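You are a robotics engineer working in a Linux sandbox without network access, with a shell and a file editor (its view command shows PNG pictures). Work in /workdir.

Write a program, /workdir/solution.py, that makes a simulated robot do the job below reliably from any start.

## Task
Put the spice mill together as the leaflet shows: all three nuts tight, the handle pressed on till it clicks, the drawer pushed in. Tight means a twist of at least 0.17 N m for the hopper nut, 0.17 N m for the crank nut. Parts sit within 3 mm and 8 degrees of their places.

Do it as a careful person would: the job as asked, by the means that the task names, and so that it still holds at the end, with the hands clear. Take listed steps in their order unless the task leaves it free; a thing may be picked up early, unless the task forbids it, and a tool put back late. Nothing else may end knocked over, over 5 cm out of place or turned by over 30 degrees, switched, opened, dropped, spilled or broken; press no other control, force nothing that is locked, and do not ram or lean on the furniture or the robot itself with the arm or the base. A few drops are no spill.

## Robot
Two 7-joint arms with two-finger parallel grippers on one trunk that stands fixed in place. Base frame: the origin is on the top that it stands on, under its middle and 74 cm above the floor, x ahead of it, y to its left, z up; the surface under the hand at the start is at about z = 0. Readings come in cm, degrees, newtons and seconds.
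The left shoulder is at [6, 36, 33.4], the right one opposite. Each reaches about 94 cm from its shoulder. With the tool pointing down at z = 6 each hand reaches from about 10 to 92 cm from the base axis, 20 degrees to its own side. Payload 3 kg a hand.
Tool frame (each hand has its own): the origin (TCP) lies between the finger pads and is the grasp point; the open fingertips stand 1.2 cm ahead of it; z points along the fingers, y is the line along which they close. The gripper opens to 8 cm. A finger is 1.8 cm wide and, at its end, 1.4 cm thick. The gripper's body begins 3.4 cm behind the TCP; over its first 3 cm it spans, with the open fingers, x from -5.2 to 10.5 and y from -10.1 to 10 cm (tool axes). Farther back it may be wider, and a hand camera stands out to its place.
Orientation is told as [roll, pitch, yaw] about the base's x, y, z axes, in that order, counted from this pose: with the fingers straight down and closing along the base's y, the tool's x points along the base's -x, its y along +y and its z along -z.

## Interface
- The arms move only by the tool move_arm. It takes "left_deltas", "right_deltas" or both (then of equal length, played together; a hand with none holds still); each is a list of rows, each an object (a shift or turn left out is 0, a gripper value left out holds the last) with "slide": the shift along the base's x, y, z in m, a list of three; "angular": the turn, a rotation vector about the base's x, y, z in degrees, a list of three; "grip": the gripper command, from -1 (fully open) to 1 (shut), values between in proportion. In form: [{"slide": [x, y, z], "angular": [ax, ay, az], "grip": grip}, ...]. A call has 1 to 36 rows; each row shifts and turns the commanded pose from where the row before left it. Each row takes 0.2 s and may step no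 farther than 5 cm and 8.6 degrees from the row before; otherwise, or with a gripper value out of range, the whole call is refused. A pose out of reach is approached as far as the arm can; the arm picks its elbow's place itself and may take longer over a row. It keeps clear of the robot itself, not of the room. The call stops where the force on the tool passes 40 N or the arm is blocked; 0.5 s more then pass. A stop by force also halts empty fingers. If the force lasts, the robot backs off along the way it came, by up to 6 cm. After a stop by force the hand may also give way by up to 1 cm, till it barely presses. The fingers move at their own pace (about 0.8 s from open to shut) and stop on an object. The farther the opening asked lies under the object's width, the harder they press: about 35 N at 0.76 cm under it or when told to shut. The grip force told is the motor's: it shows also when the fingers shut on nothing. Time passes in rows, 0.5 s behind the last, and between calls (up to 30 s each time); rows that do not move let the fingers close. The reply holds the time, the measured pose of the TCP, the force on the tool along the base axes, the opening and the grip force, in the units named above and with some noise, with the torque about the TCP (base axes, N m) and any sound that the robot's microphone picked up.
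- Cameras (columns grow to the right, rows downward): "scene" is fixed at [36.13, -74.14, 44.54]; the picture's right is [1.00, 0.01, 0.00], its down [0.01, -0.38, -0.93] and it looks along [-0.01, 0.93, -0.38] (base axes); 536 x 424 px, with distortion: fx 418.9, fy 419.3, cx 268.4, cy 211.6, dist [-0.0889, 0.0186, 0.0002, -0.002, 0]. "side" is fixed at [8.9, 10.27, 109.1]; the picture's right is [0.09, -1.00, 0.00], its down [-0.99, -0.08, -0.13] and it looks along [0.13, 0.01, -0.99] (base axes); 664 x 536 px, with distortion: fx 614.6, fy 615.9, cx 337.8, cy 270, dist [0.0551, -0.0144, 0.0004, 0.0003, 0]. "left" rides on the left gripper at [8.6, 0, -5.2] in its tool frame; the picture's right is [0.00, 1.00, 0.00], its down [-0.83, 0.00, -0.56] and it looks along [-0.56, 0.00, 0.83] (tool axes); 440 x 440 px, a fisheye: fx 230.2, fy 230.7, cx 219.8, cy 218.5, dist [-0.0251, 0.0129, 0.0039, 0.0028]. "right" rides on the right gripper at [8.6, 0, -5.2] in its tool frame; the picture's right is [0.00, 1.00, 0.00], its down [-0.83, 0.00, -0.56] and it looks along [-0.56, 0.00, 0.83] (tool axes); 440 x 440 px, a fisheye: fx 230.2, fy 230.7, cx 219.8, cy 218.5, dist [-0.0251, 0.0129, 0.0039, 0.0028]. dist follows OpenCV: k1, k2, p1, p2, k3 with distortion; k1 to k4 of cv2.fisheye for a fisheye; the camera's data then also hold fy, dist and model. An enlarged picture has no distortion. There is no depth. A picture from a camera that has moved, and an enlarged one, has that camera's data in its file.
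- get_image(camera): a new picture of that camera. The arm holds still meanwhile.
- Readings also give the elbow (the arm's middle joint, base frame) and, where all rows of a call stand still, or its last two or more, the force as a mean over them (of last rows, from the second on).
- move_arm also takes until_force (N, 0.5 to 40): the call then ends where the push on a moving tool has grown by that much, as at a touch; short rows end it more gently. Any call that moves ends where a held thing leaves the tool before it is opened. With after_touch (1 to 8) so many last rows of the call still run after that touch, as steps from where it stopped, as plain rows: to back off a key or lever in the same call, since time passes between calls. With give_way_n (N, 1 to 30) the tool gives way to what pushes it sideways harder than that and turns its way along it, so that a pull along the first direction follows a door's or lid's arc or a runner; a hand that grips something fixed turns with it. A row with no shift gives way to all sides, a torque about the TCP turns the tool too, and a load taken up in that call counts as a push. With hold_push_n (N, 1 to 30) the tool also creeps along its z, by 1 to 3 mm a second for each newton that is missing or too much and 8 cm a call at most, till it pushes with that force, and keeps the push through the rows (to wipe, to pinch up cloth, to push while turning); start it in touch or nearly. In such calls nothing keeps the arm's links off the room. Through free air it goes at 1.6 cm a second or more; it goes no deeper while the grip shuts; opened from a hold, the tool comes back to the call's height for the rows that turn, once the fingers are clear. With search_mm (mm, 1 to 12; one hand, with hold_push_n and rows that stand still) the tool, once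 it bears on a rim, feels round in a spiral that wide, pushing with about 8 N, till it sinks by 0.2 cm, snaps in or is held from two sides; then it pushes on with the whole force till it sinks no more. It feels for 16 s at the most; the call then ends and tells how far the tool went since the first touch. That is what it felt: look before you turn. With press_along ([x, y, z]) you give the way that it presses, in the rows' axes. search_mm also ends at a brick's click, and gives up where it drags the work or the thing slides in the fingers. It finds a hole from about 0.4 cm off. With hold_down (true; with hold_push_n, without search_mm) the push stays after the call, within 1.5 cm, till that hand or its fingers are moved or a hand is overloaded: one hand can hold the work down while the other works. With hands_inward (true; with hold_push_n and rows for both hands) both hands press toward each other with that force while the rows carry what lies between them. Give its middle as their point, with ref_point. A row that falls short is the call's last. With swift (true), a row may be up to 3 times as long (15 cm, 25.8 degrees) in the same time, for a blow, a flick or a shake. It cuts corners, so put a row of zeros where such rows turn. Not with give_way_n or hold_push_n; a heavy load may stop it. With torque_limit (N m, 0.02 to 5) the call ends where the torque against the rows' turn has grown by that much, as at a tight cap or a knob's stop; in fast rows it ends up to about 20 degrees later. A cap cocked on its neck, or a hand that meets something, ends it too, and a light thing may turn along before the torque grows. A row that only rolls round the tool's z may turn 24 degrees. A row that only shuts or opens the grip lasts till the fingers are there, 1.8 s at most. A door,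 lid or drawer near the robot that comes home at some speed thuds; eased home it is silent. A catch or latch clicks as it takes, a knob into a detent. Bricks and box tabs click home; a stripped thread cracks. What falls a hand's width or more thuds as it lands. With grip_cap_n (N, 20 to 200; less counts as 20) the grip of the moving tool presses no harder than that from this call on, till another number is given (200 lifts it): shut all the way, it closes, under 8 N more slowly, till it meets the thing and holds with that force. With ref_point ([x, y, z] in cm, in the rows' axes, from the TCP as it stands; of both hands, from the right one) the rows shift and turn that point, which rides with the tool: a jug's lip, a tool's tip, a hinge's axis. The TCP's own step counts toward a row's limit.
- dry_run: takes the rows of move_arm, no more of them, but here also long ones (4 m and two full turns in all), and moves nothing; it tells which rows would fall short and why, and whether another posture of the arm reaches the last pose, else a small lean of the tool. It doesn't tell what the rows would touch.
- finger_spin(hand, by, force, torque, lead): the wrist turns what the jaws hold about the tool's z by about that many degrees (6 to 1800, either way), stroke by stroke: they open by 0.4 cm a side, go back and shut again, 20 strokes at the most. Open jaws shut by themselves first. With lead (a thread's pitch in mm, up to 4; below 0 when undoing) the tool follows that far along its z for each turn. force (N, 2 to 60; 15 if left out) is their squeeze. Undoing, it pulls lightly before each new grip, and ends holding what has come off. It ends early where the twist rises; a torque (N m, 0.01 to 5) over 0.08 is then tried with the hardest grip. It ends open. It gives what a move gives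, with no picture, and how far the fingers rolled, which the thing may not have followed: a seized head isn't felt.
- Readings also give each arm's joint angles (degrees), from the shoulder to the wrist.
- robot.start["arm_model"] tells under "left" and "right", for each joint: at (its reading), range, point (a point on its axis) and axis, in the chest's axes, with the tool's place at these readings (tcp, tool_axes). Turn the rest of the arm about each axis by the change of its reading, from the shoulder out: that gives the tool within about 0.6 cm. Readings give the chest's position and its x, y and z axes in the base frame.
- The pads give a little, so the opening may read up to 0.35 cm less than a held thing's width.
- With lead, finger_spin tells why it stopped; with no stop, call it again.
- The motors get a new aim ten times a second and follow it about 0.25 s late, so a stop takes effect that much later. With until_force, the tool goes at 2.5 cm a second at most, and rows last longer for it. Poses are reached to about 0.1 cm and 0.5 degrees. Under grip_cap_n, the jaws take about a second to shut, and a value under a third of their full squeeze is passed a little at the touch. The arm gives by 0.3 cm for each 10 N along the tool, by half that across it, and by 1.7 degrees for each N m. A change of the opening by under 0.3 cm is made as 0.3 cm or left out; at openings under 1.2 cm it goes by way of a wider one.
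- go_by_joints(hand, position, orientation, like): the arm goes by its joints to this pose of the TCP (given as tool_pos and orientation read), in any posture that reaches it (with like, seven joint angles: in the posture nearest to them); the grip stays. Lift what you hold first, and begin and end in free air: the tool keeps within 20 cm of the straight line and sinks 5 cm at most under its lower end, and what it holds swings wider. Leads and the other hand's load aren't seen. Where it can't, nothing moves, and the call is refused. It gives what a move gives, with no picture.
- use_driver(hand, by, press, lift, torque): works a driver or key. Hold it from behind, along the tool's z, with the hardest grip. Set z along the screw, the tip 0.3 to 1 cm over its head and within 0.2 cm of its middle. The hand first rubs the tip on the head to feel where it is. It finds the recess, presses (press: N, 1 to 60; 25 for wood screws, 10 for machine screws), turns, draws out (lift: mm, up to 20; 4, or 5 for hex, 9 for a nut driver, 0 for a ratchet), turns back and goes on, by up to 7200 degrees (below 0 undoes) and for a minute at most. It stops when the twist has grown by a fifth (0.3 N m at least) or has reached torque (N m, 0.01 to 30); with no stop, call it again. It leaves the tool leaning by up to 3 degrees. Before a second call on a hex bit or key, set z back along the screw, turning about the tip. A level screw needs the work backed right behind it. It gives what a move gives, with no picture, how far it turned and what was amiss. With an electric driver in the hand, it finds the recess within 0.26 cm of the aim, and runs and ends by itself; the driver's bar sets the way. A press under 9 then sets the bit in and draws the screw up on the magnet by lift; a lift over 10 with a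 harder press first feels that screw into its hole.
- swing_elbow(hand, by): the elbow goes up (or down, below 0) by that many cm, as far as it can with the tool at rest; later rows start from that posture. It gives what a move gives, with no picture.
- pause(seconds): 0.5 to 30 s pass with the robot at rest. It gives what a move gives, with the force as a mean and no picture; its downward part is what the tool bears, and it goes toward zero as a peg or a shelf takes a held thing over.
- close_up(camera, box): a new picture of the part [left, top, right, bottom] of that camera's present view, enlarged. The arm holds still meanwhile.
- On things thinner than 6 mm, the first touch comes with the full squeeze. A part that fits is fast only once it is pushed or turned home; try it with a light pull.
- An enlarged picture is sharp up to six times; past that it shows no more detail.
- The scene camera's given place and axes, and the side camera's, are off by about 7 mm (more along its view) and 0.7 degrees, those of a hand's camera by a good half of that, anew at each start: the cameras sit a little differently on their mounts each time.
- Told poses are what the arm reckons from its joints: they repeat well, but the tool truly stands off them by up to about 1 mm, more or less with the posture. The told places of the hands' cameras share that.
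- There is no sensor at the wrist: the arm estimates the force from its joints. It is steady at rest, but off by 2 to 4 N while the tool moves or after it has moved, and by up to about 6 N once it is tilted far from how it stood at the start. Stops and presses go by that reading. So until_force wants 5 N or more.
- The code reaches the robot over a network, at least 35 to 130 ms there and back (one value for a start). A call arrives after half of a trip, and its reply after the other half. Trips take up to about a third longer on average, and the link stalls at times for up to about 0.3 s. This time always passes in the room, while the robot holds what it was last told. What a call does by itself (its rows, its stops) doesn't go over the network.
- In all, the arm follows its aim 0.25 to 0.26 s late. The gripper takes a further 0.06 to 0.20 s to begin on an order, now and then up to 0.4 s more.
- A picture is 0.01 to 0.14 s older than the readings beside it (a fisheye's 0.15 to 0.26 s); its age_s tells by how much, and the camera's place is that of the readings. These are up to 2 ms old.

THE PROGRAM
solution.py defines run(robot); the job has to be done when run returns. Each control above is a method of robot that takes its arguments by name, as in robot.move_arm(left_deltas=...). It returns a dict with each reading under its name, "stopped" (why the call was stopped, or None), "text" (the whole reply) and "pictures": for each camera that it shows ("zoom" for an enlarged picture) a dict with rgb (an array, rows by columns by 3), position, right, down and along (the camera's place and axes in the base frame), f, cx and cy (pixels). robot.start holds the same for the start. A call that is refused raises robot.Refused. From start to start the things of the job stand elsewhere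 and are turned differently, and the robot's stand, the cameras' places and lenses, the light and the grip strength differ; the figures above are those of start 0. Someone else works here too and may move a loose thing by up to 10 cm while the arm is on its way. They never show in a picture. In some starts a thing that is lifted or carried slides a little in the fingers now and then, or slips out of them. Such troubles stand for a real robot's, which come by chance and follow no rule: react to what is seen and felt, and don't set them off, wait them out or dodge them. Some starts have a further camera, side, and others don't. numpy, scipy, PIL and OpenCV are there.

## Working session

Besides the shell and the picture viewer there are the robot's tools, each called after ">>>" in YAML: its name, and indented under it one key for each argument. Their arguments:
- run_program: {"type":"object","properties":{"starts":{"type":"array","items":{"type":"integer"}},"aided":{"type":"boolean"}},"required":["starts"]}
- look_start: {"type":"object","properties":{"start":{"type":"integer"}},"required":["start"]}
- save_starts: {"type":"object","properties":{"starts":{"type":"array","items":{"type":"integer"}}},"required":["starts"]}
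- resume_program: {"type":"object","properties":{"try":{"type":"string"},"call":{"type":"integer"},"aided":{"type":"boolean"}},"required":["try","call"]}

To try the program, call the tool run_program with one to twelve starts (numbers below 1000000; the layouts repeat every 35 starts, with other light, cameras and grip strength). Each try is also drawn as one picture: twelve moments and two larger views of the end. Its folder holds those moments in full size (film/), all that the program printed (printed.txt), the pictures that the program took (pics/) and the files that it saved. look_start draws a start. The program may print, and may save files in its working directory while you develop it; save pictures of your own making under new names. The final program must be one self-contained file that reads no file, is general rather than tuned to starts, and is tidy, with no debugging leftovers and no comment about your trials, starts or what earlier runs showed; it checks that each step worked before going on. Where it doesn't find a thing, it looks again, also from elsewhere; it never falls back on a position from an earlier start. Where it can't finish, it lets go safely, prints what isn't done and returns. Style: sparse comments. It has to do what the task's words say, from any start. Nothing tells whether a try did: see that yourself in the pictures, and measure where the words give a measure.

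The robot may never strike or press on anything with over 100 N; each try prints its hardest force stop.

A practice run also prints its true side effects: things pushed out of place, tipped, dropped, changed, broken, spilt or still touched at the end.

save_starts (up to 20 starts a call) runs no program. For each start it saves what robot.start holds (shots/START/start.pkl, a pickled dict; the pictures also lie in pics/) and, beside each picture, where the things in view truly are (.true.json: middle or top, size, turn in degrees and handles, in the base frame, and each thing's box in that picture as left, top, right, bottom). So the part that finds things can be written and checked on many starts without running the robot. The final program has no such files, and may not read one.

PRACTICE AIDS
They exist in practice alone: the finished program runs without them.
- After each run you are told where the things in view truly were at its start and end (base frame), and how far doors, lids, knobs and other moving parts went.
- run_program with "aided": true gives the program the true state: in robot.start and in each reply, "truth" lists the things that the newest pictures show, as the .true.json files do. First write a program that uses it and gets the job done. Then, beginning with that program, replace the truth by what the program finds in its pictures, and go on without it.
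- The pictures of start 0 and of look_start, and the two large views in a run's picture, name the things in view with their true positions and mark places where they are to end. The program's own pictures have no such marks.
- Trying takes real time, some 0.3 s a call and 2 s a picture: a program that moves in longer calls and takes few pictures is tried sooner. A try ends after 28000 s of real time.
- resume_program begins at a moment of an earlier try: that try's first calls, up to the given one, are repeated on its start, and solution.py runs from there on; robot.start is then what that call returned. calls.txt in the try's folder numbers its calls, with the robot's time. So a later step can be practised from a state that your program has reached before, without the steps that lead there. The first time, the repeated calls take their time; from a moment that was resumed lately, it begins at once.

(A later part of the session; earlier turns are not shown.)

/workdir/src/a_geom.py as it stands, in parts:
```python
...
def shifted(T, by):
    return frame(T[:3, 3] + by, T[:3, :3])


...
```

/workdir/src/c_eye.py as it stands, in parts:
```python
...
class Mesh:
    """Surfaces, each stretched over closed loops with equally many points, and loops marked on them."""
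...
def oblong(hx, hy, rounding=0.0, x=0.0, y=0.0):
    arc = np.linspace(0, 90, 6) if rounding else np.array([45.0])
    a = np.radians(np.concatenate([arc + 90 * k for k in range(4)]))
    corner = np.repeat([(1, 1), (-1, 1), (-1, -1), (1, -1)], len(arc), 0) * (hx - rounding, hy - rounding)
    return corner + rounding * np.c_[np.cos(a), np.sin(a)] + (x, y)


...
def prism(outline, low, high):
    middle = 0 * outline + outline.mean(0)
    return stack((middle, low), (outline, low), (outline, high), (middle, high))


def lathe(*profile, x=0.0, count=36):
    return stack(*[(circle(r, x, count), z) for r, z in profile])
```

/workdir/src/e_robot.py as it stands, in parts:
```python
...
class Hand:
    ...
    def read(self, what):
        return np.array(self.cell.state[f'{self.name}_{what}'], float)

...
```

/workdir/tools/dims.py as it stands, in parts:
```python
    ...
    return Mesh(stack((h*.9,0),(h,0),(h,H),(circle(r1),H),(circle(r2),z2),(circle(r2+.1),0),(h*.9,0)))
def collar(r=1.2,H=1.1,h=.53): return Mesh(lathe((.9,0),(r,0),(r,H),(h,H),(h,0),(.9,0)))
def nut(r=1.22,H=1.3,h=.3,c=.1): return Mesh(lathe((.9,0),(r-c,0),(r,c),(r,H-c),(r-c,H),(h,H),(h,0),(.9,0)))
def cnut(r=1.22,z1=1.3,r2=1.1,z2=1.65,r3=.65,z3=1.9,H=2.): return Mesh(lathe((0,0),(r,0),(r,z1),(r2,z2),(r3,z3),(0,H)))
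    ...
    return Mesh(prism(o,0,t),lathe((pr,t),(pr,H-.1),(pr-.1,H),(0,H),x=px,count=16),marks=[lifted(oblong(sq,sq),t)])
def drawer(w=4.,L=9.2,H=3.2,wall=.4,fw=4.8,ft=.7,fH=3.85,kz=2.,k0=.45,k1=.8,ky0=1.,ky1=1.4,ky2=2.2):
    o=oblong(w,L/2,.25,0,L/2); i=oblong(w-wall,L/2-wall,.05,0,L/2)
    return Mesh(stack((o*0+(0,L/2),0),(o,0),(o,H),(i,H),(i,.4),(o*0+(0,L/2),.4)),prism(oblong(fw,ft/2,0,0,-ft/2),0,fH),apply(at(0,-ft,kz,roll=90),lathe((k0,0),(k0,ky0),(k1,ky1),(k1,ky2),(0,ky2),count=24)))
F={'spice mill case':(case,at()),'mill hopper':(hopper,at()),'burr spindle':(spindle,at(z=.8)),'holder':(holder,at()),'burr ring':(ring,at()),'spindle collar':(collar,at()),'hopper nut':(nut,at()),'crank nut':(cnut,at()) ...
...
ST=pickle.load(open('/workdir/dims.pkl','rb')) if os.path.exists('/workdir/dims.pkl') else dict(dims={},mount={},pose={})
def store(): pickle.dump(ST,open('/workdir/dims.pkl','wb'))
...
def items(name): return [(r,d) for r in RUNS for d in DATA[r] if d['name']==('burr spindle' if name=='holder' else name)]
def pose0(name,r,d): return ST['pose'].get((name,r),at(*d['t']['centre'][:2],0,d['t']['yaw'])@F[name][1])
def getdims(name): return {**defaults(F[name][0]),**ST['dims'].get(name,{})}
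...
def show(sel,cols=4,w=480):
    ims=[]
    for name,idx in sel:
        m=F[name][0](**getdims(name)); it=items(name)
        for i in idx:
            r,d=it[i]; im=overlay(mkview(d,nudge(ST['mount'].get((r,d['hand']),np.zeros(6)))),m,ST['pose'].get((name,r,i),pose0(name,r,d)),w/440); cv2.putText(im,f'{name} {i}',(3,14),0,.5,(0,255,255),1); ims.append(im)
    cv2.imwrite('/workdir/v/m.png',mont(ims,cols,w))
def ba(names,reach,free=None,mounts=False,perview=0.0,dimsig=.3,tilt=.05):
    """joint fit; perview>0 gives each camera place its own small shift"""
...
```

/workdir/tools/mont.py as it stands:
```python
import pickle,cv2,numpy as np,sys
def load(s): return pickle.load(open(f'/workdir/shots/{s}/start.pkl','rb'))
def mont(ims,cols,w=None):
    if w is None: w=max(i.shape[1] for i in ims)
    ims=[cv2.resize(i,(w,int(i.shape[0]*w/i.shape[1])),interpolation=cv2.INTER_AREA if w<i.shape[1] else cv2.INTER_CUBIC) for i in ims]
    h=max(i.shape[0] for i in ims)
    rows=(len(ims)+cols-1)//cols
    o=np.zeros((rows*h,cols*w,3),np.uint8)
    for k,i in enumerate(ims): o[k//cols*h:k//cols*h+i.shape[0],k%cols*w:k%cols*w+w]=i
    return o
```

View /workdir/v/m.png

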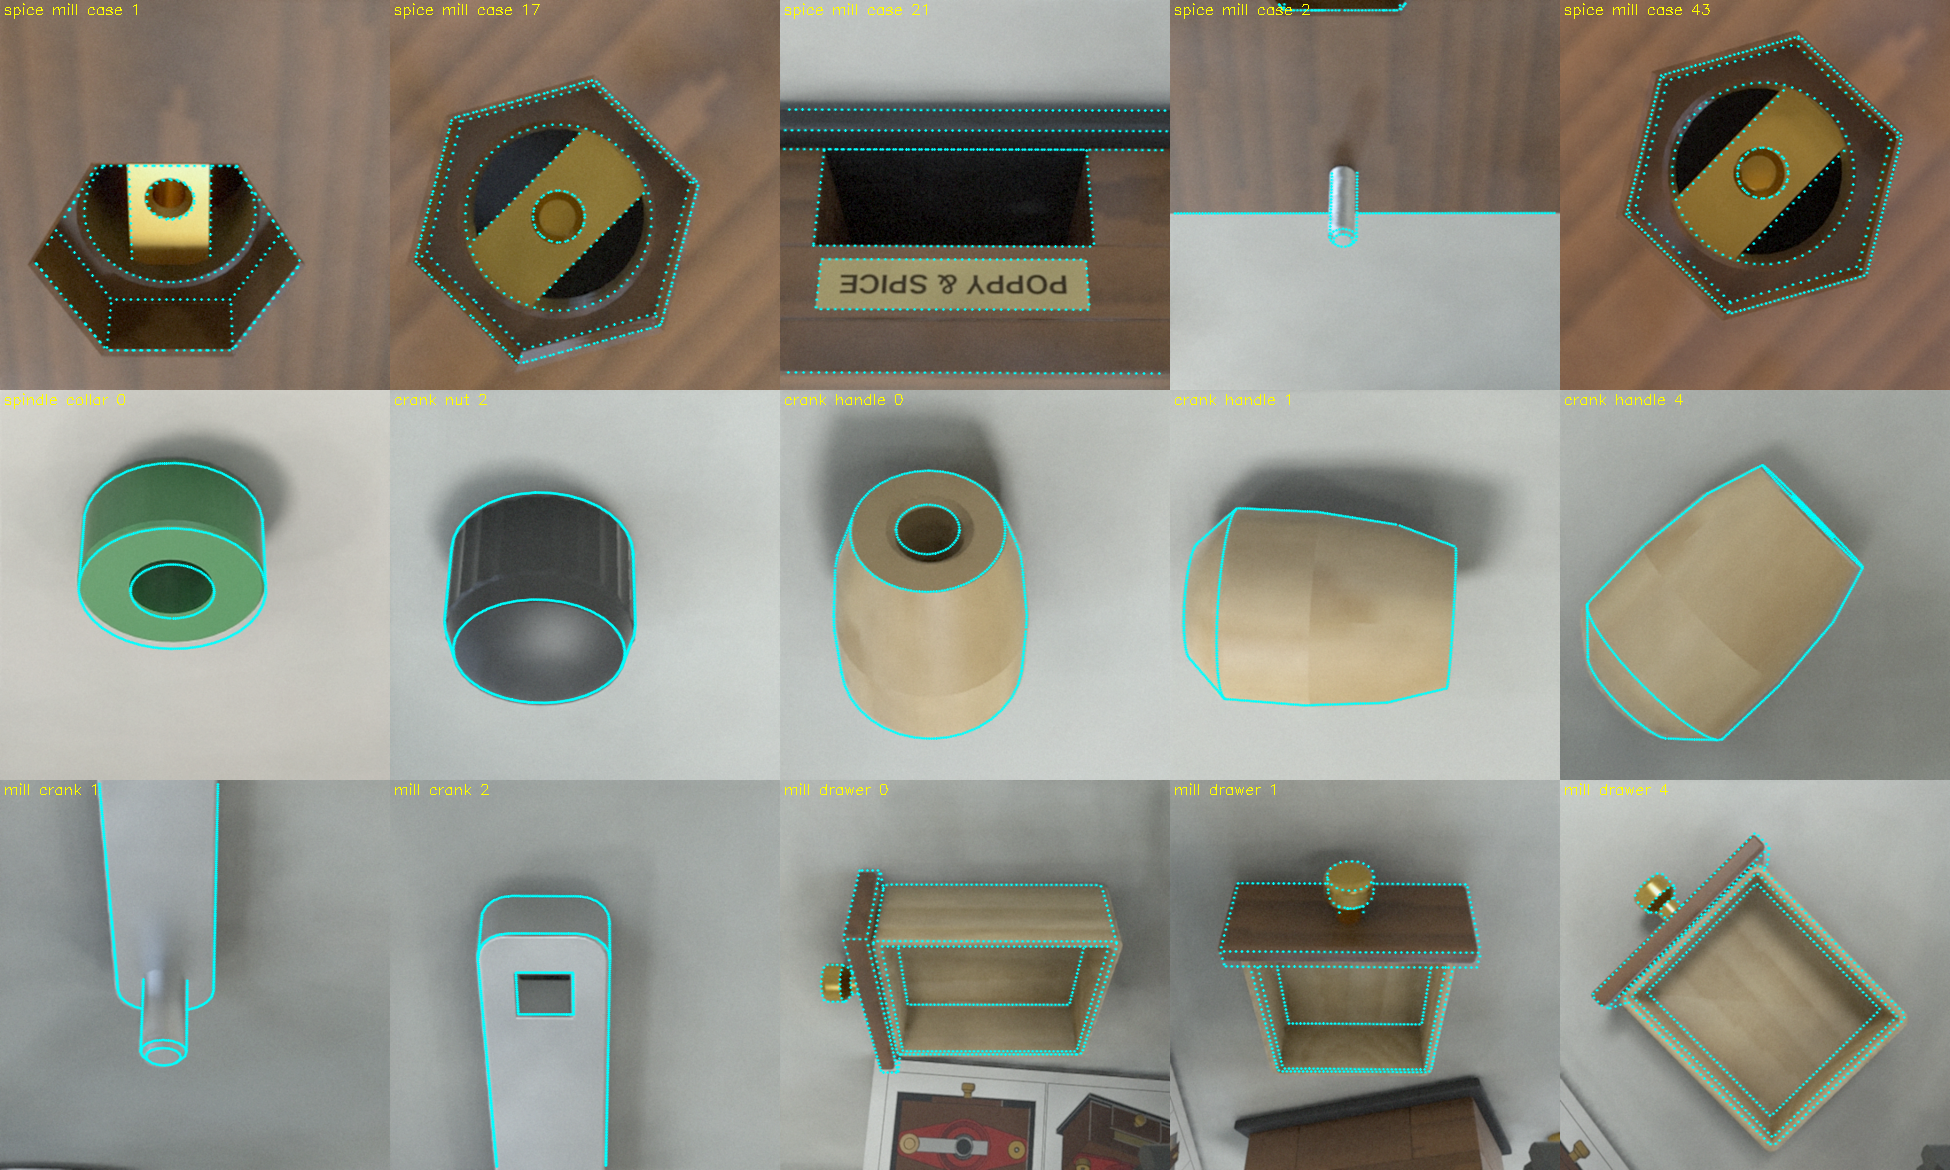

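```bash
cd /workdir; export OMP_NUM_THREADS=1 OPENBLAS_NUM_THREADS=1; python3 - <<'E'
s=open('tools/dims.py').read()
s=s.replace("def collar(r=1.2,H=1.1,h=.53): return Mesh(lathe((.9,0),(r,0),(r,H),(h,H),(h,0),(.9,0)))","def collar(r=1.2,H=1.1,h=.53,c=.06,c0=.02): return Mesh(lathe((.9,0),(r-c0,0),(r,c0),(r,H-c),(r-c,H),(h,H),(h,0),(.9,0)))")
s=s.replace("def nut(r=1.22,H=1.3,h=.3,c=.1): return Mesh(lathe((.9,0),(r-c,0),(r,c),(r,H-c),(r-c,H),(h,H),(h,0),(.9,0)))","def nut(r=1.22,H=1.3,h=.32,c=.06,c0=.06): return Mesh(lathe((.9,0),(r-c0,0),(r,c0),(r,H-c),(r-c,H),(h,H),(h,0),(.9,0)))")
s=s.replace("prism(oblong(fw,ft/2,0,0,-ft/2),0,fH)","prism(oblong(fw,ft/2-g/2,0,0,-ft/2-g/2),0,fH)").replace("ky2=2.2):","ky2=2.2,g=.05):")
open('tools/dims.py','w').write(s)
E
cat > /tmp/t.py <<'E'
exec(open('/workdir/tools/dims.py').read())
np.set_printoptions(suppress=True)
C=['spice mill case']
ST['dims'][C[0]].update(hexr=2.13,ch=.15,b2=.37,floor=6.5)
ba(C,[.05,.05,.03,.03,.02,.02,.02,.02],mounts=True,perview=.05,free=[k for k in getdims(C[0]) if k not in('hx','bx','by','y0','sr')],dimsig=.02); store()
for n in ['hopper nut','spindle collar']: ST['dims'].pop(n)
ST['dims']['mill drawer'].update(w=4.15,L=9.35,H=3.2,wall=.4,ft=.8,fH=3.8,fw=4.8)
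ST['dims']['crank handle'].update(h=.42)
for n,fx in (('hopper nut',['H']),('spindle collar',['r']),('crank nut',['H']),('crank handle',['H']),('mill crank',['x0','x1']),('mill drawer',['fw']),('burr spindle',[])):
    if n=='mill crank': ST['dims'][n].update(x0=-1.05,x1=8.25)
    ba([n],[.15,.1,.1,.07,.05,.05,.03,.03],perview=.2,free=[]) if 0 else None
    ba([n],[.12,.1,.1,.07,.05,.05,.03,.03,.02,.02,.02],perview=.15,dimsig=.015,free=[k for k in getdims(n) if k not in fx])
store()
_p=pose0
def show2(sel,cols,w):
    for name,idx in sel:
        for i in idx:
            r,d=items(name)[i]; ST['pose'][(name,r,i)]=shifted(pose0(name,r,d),ST['shift'].get((r,tuple(d['told'][:3,3].round(0))),np.zeros(3)))
    show(sel,cols,w)
show2([('spice mill case',[1,17]),('spindle collar',[0]),('hopper nut',[2]),('mill crank',[7,8]),('mill drawer',[0,4])],4,480)
E
time python3 /tmp/t.py | grep -v '^  '
```

```text
score 0.756
spice mill case bx=9.500 by=6.600 bz=0.798 hx=8.700 hy=5.500 top=8.320 hexr=2.156 ch=0.089 floor=6.645 bore=1.704 br=6.137 bw=0.816 b1=0.485 b2=0.339 sx=7.236 sr=0.300 st=10.219 slx=4.305 slz=4.322 lx=4.020 l0=4.773 l1=6.395 y0=0.000
{('007_start28', 'right'): array([ 0.49, -0.37, -0.21, -0.16,  0.33, -0.47]), ('007_start21', 'right'): array([-0.12,  0.27, -0.84, -0.25,  0.16, -0.15]), ('007_start28', 'left'): array([ 0.43,  0.37,  0.07, -0.11, -0.16,  0.18]), ('007_start21', 'left'): array([-0.  , -0.18, -0.71, -0.35,  0.08,  0.25])}
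score 0.899
hopper nut r=1.190 H=1.300 h=0.319 c=0.002 c0=-0.001
score 0.876
spindle collar r=1.200 H=1.104 h=0.536 c=0.003 c0=0.011
score 0.867
crank nut r=1.256 z1=1.240 r2=1.113 z2=1.683 r3=0.650 z3=1.900 H=2.000
score 0.596
crank handle r0=0.964 r1=1.213 z1=0.802 r2=1.320 z2=1.889 r3=1.307 z3=2.995 r4=0.759 z4=3.520 H=3.517 h=0.404
score 0.753
mill crank x0=-1.050 x1=8.250 w=0.880 t=0.771 ra=0.409 rb=0.676 sq=0.386 px=7.179 pr=0.401 H=2.368
score 0.603
mill drawer w=4.191 L=9.415 H=3.272 wall=0.314 fw=4.800 ft=0.880 fH=3.728 kz=1.907 k0=0.469 k1=0.878 ky0=0.802 ky1=1.175 ky2=1.969 g=0.129
score 0.585
burr spindle c0=1.302 z0=0.891 z1=1.603 c1=0.665 z2=3.550 r=0.501 sh=8.872 sq=0.354 z3=9.651 tr=0.293 top=10.748Traceback (most recent call last):
  File "/tmp/t.py", line 20, in <module>
    show2([('spice mill case',[1,17]),('spindle collar',[0]),('hopper nut',[2]),('mill crank',[7,8]),('mill drawer',[0,4])],4,480)
    ~~~~~^^^^^^^^^^^^^^^^^^^^^^^^^^^^^^^^^^^^^^^^^^^^^^^^^^^^^^^^^^^^^^^^^^^^^^^^^^^^^^^^^^^^^^^^^^^^^^^^^^^^^^^^^^^^^^^^^^^^^^^^^
  File "/tmp/t.py", line 18, in show2
    r,d=items(name)[i]; ST['pose'][(name,r,i)]=shifted(pose0(name,r,d),ST['shift'].get((r,tuple(d['told'][:3,3].round(0))),np.zeros(3)))
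        ~~~~~~~~~~~^^^
IndexError: list index out of range

real	0m9.768s
user	0m8.695s
sys	0m1.068s
```

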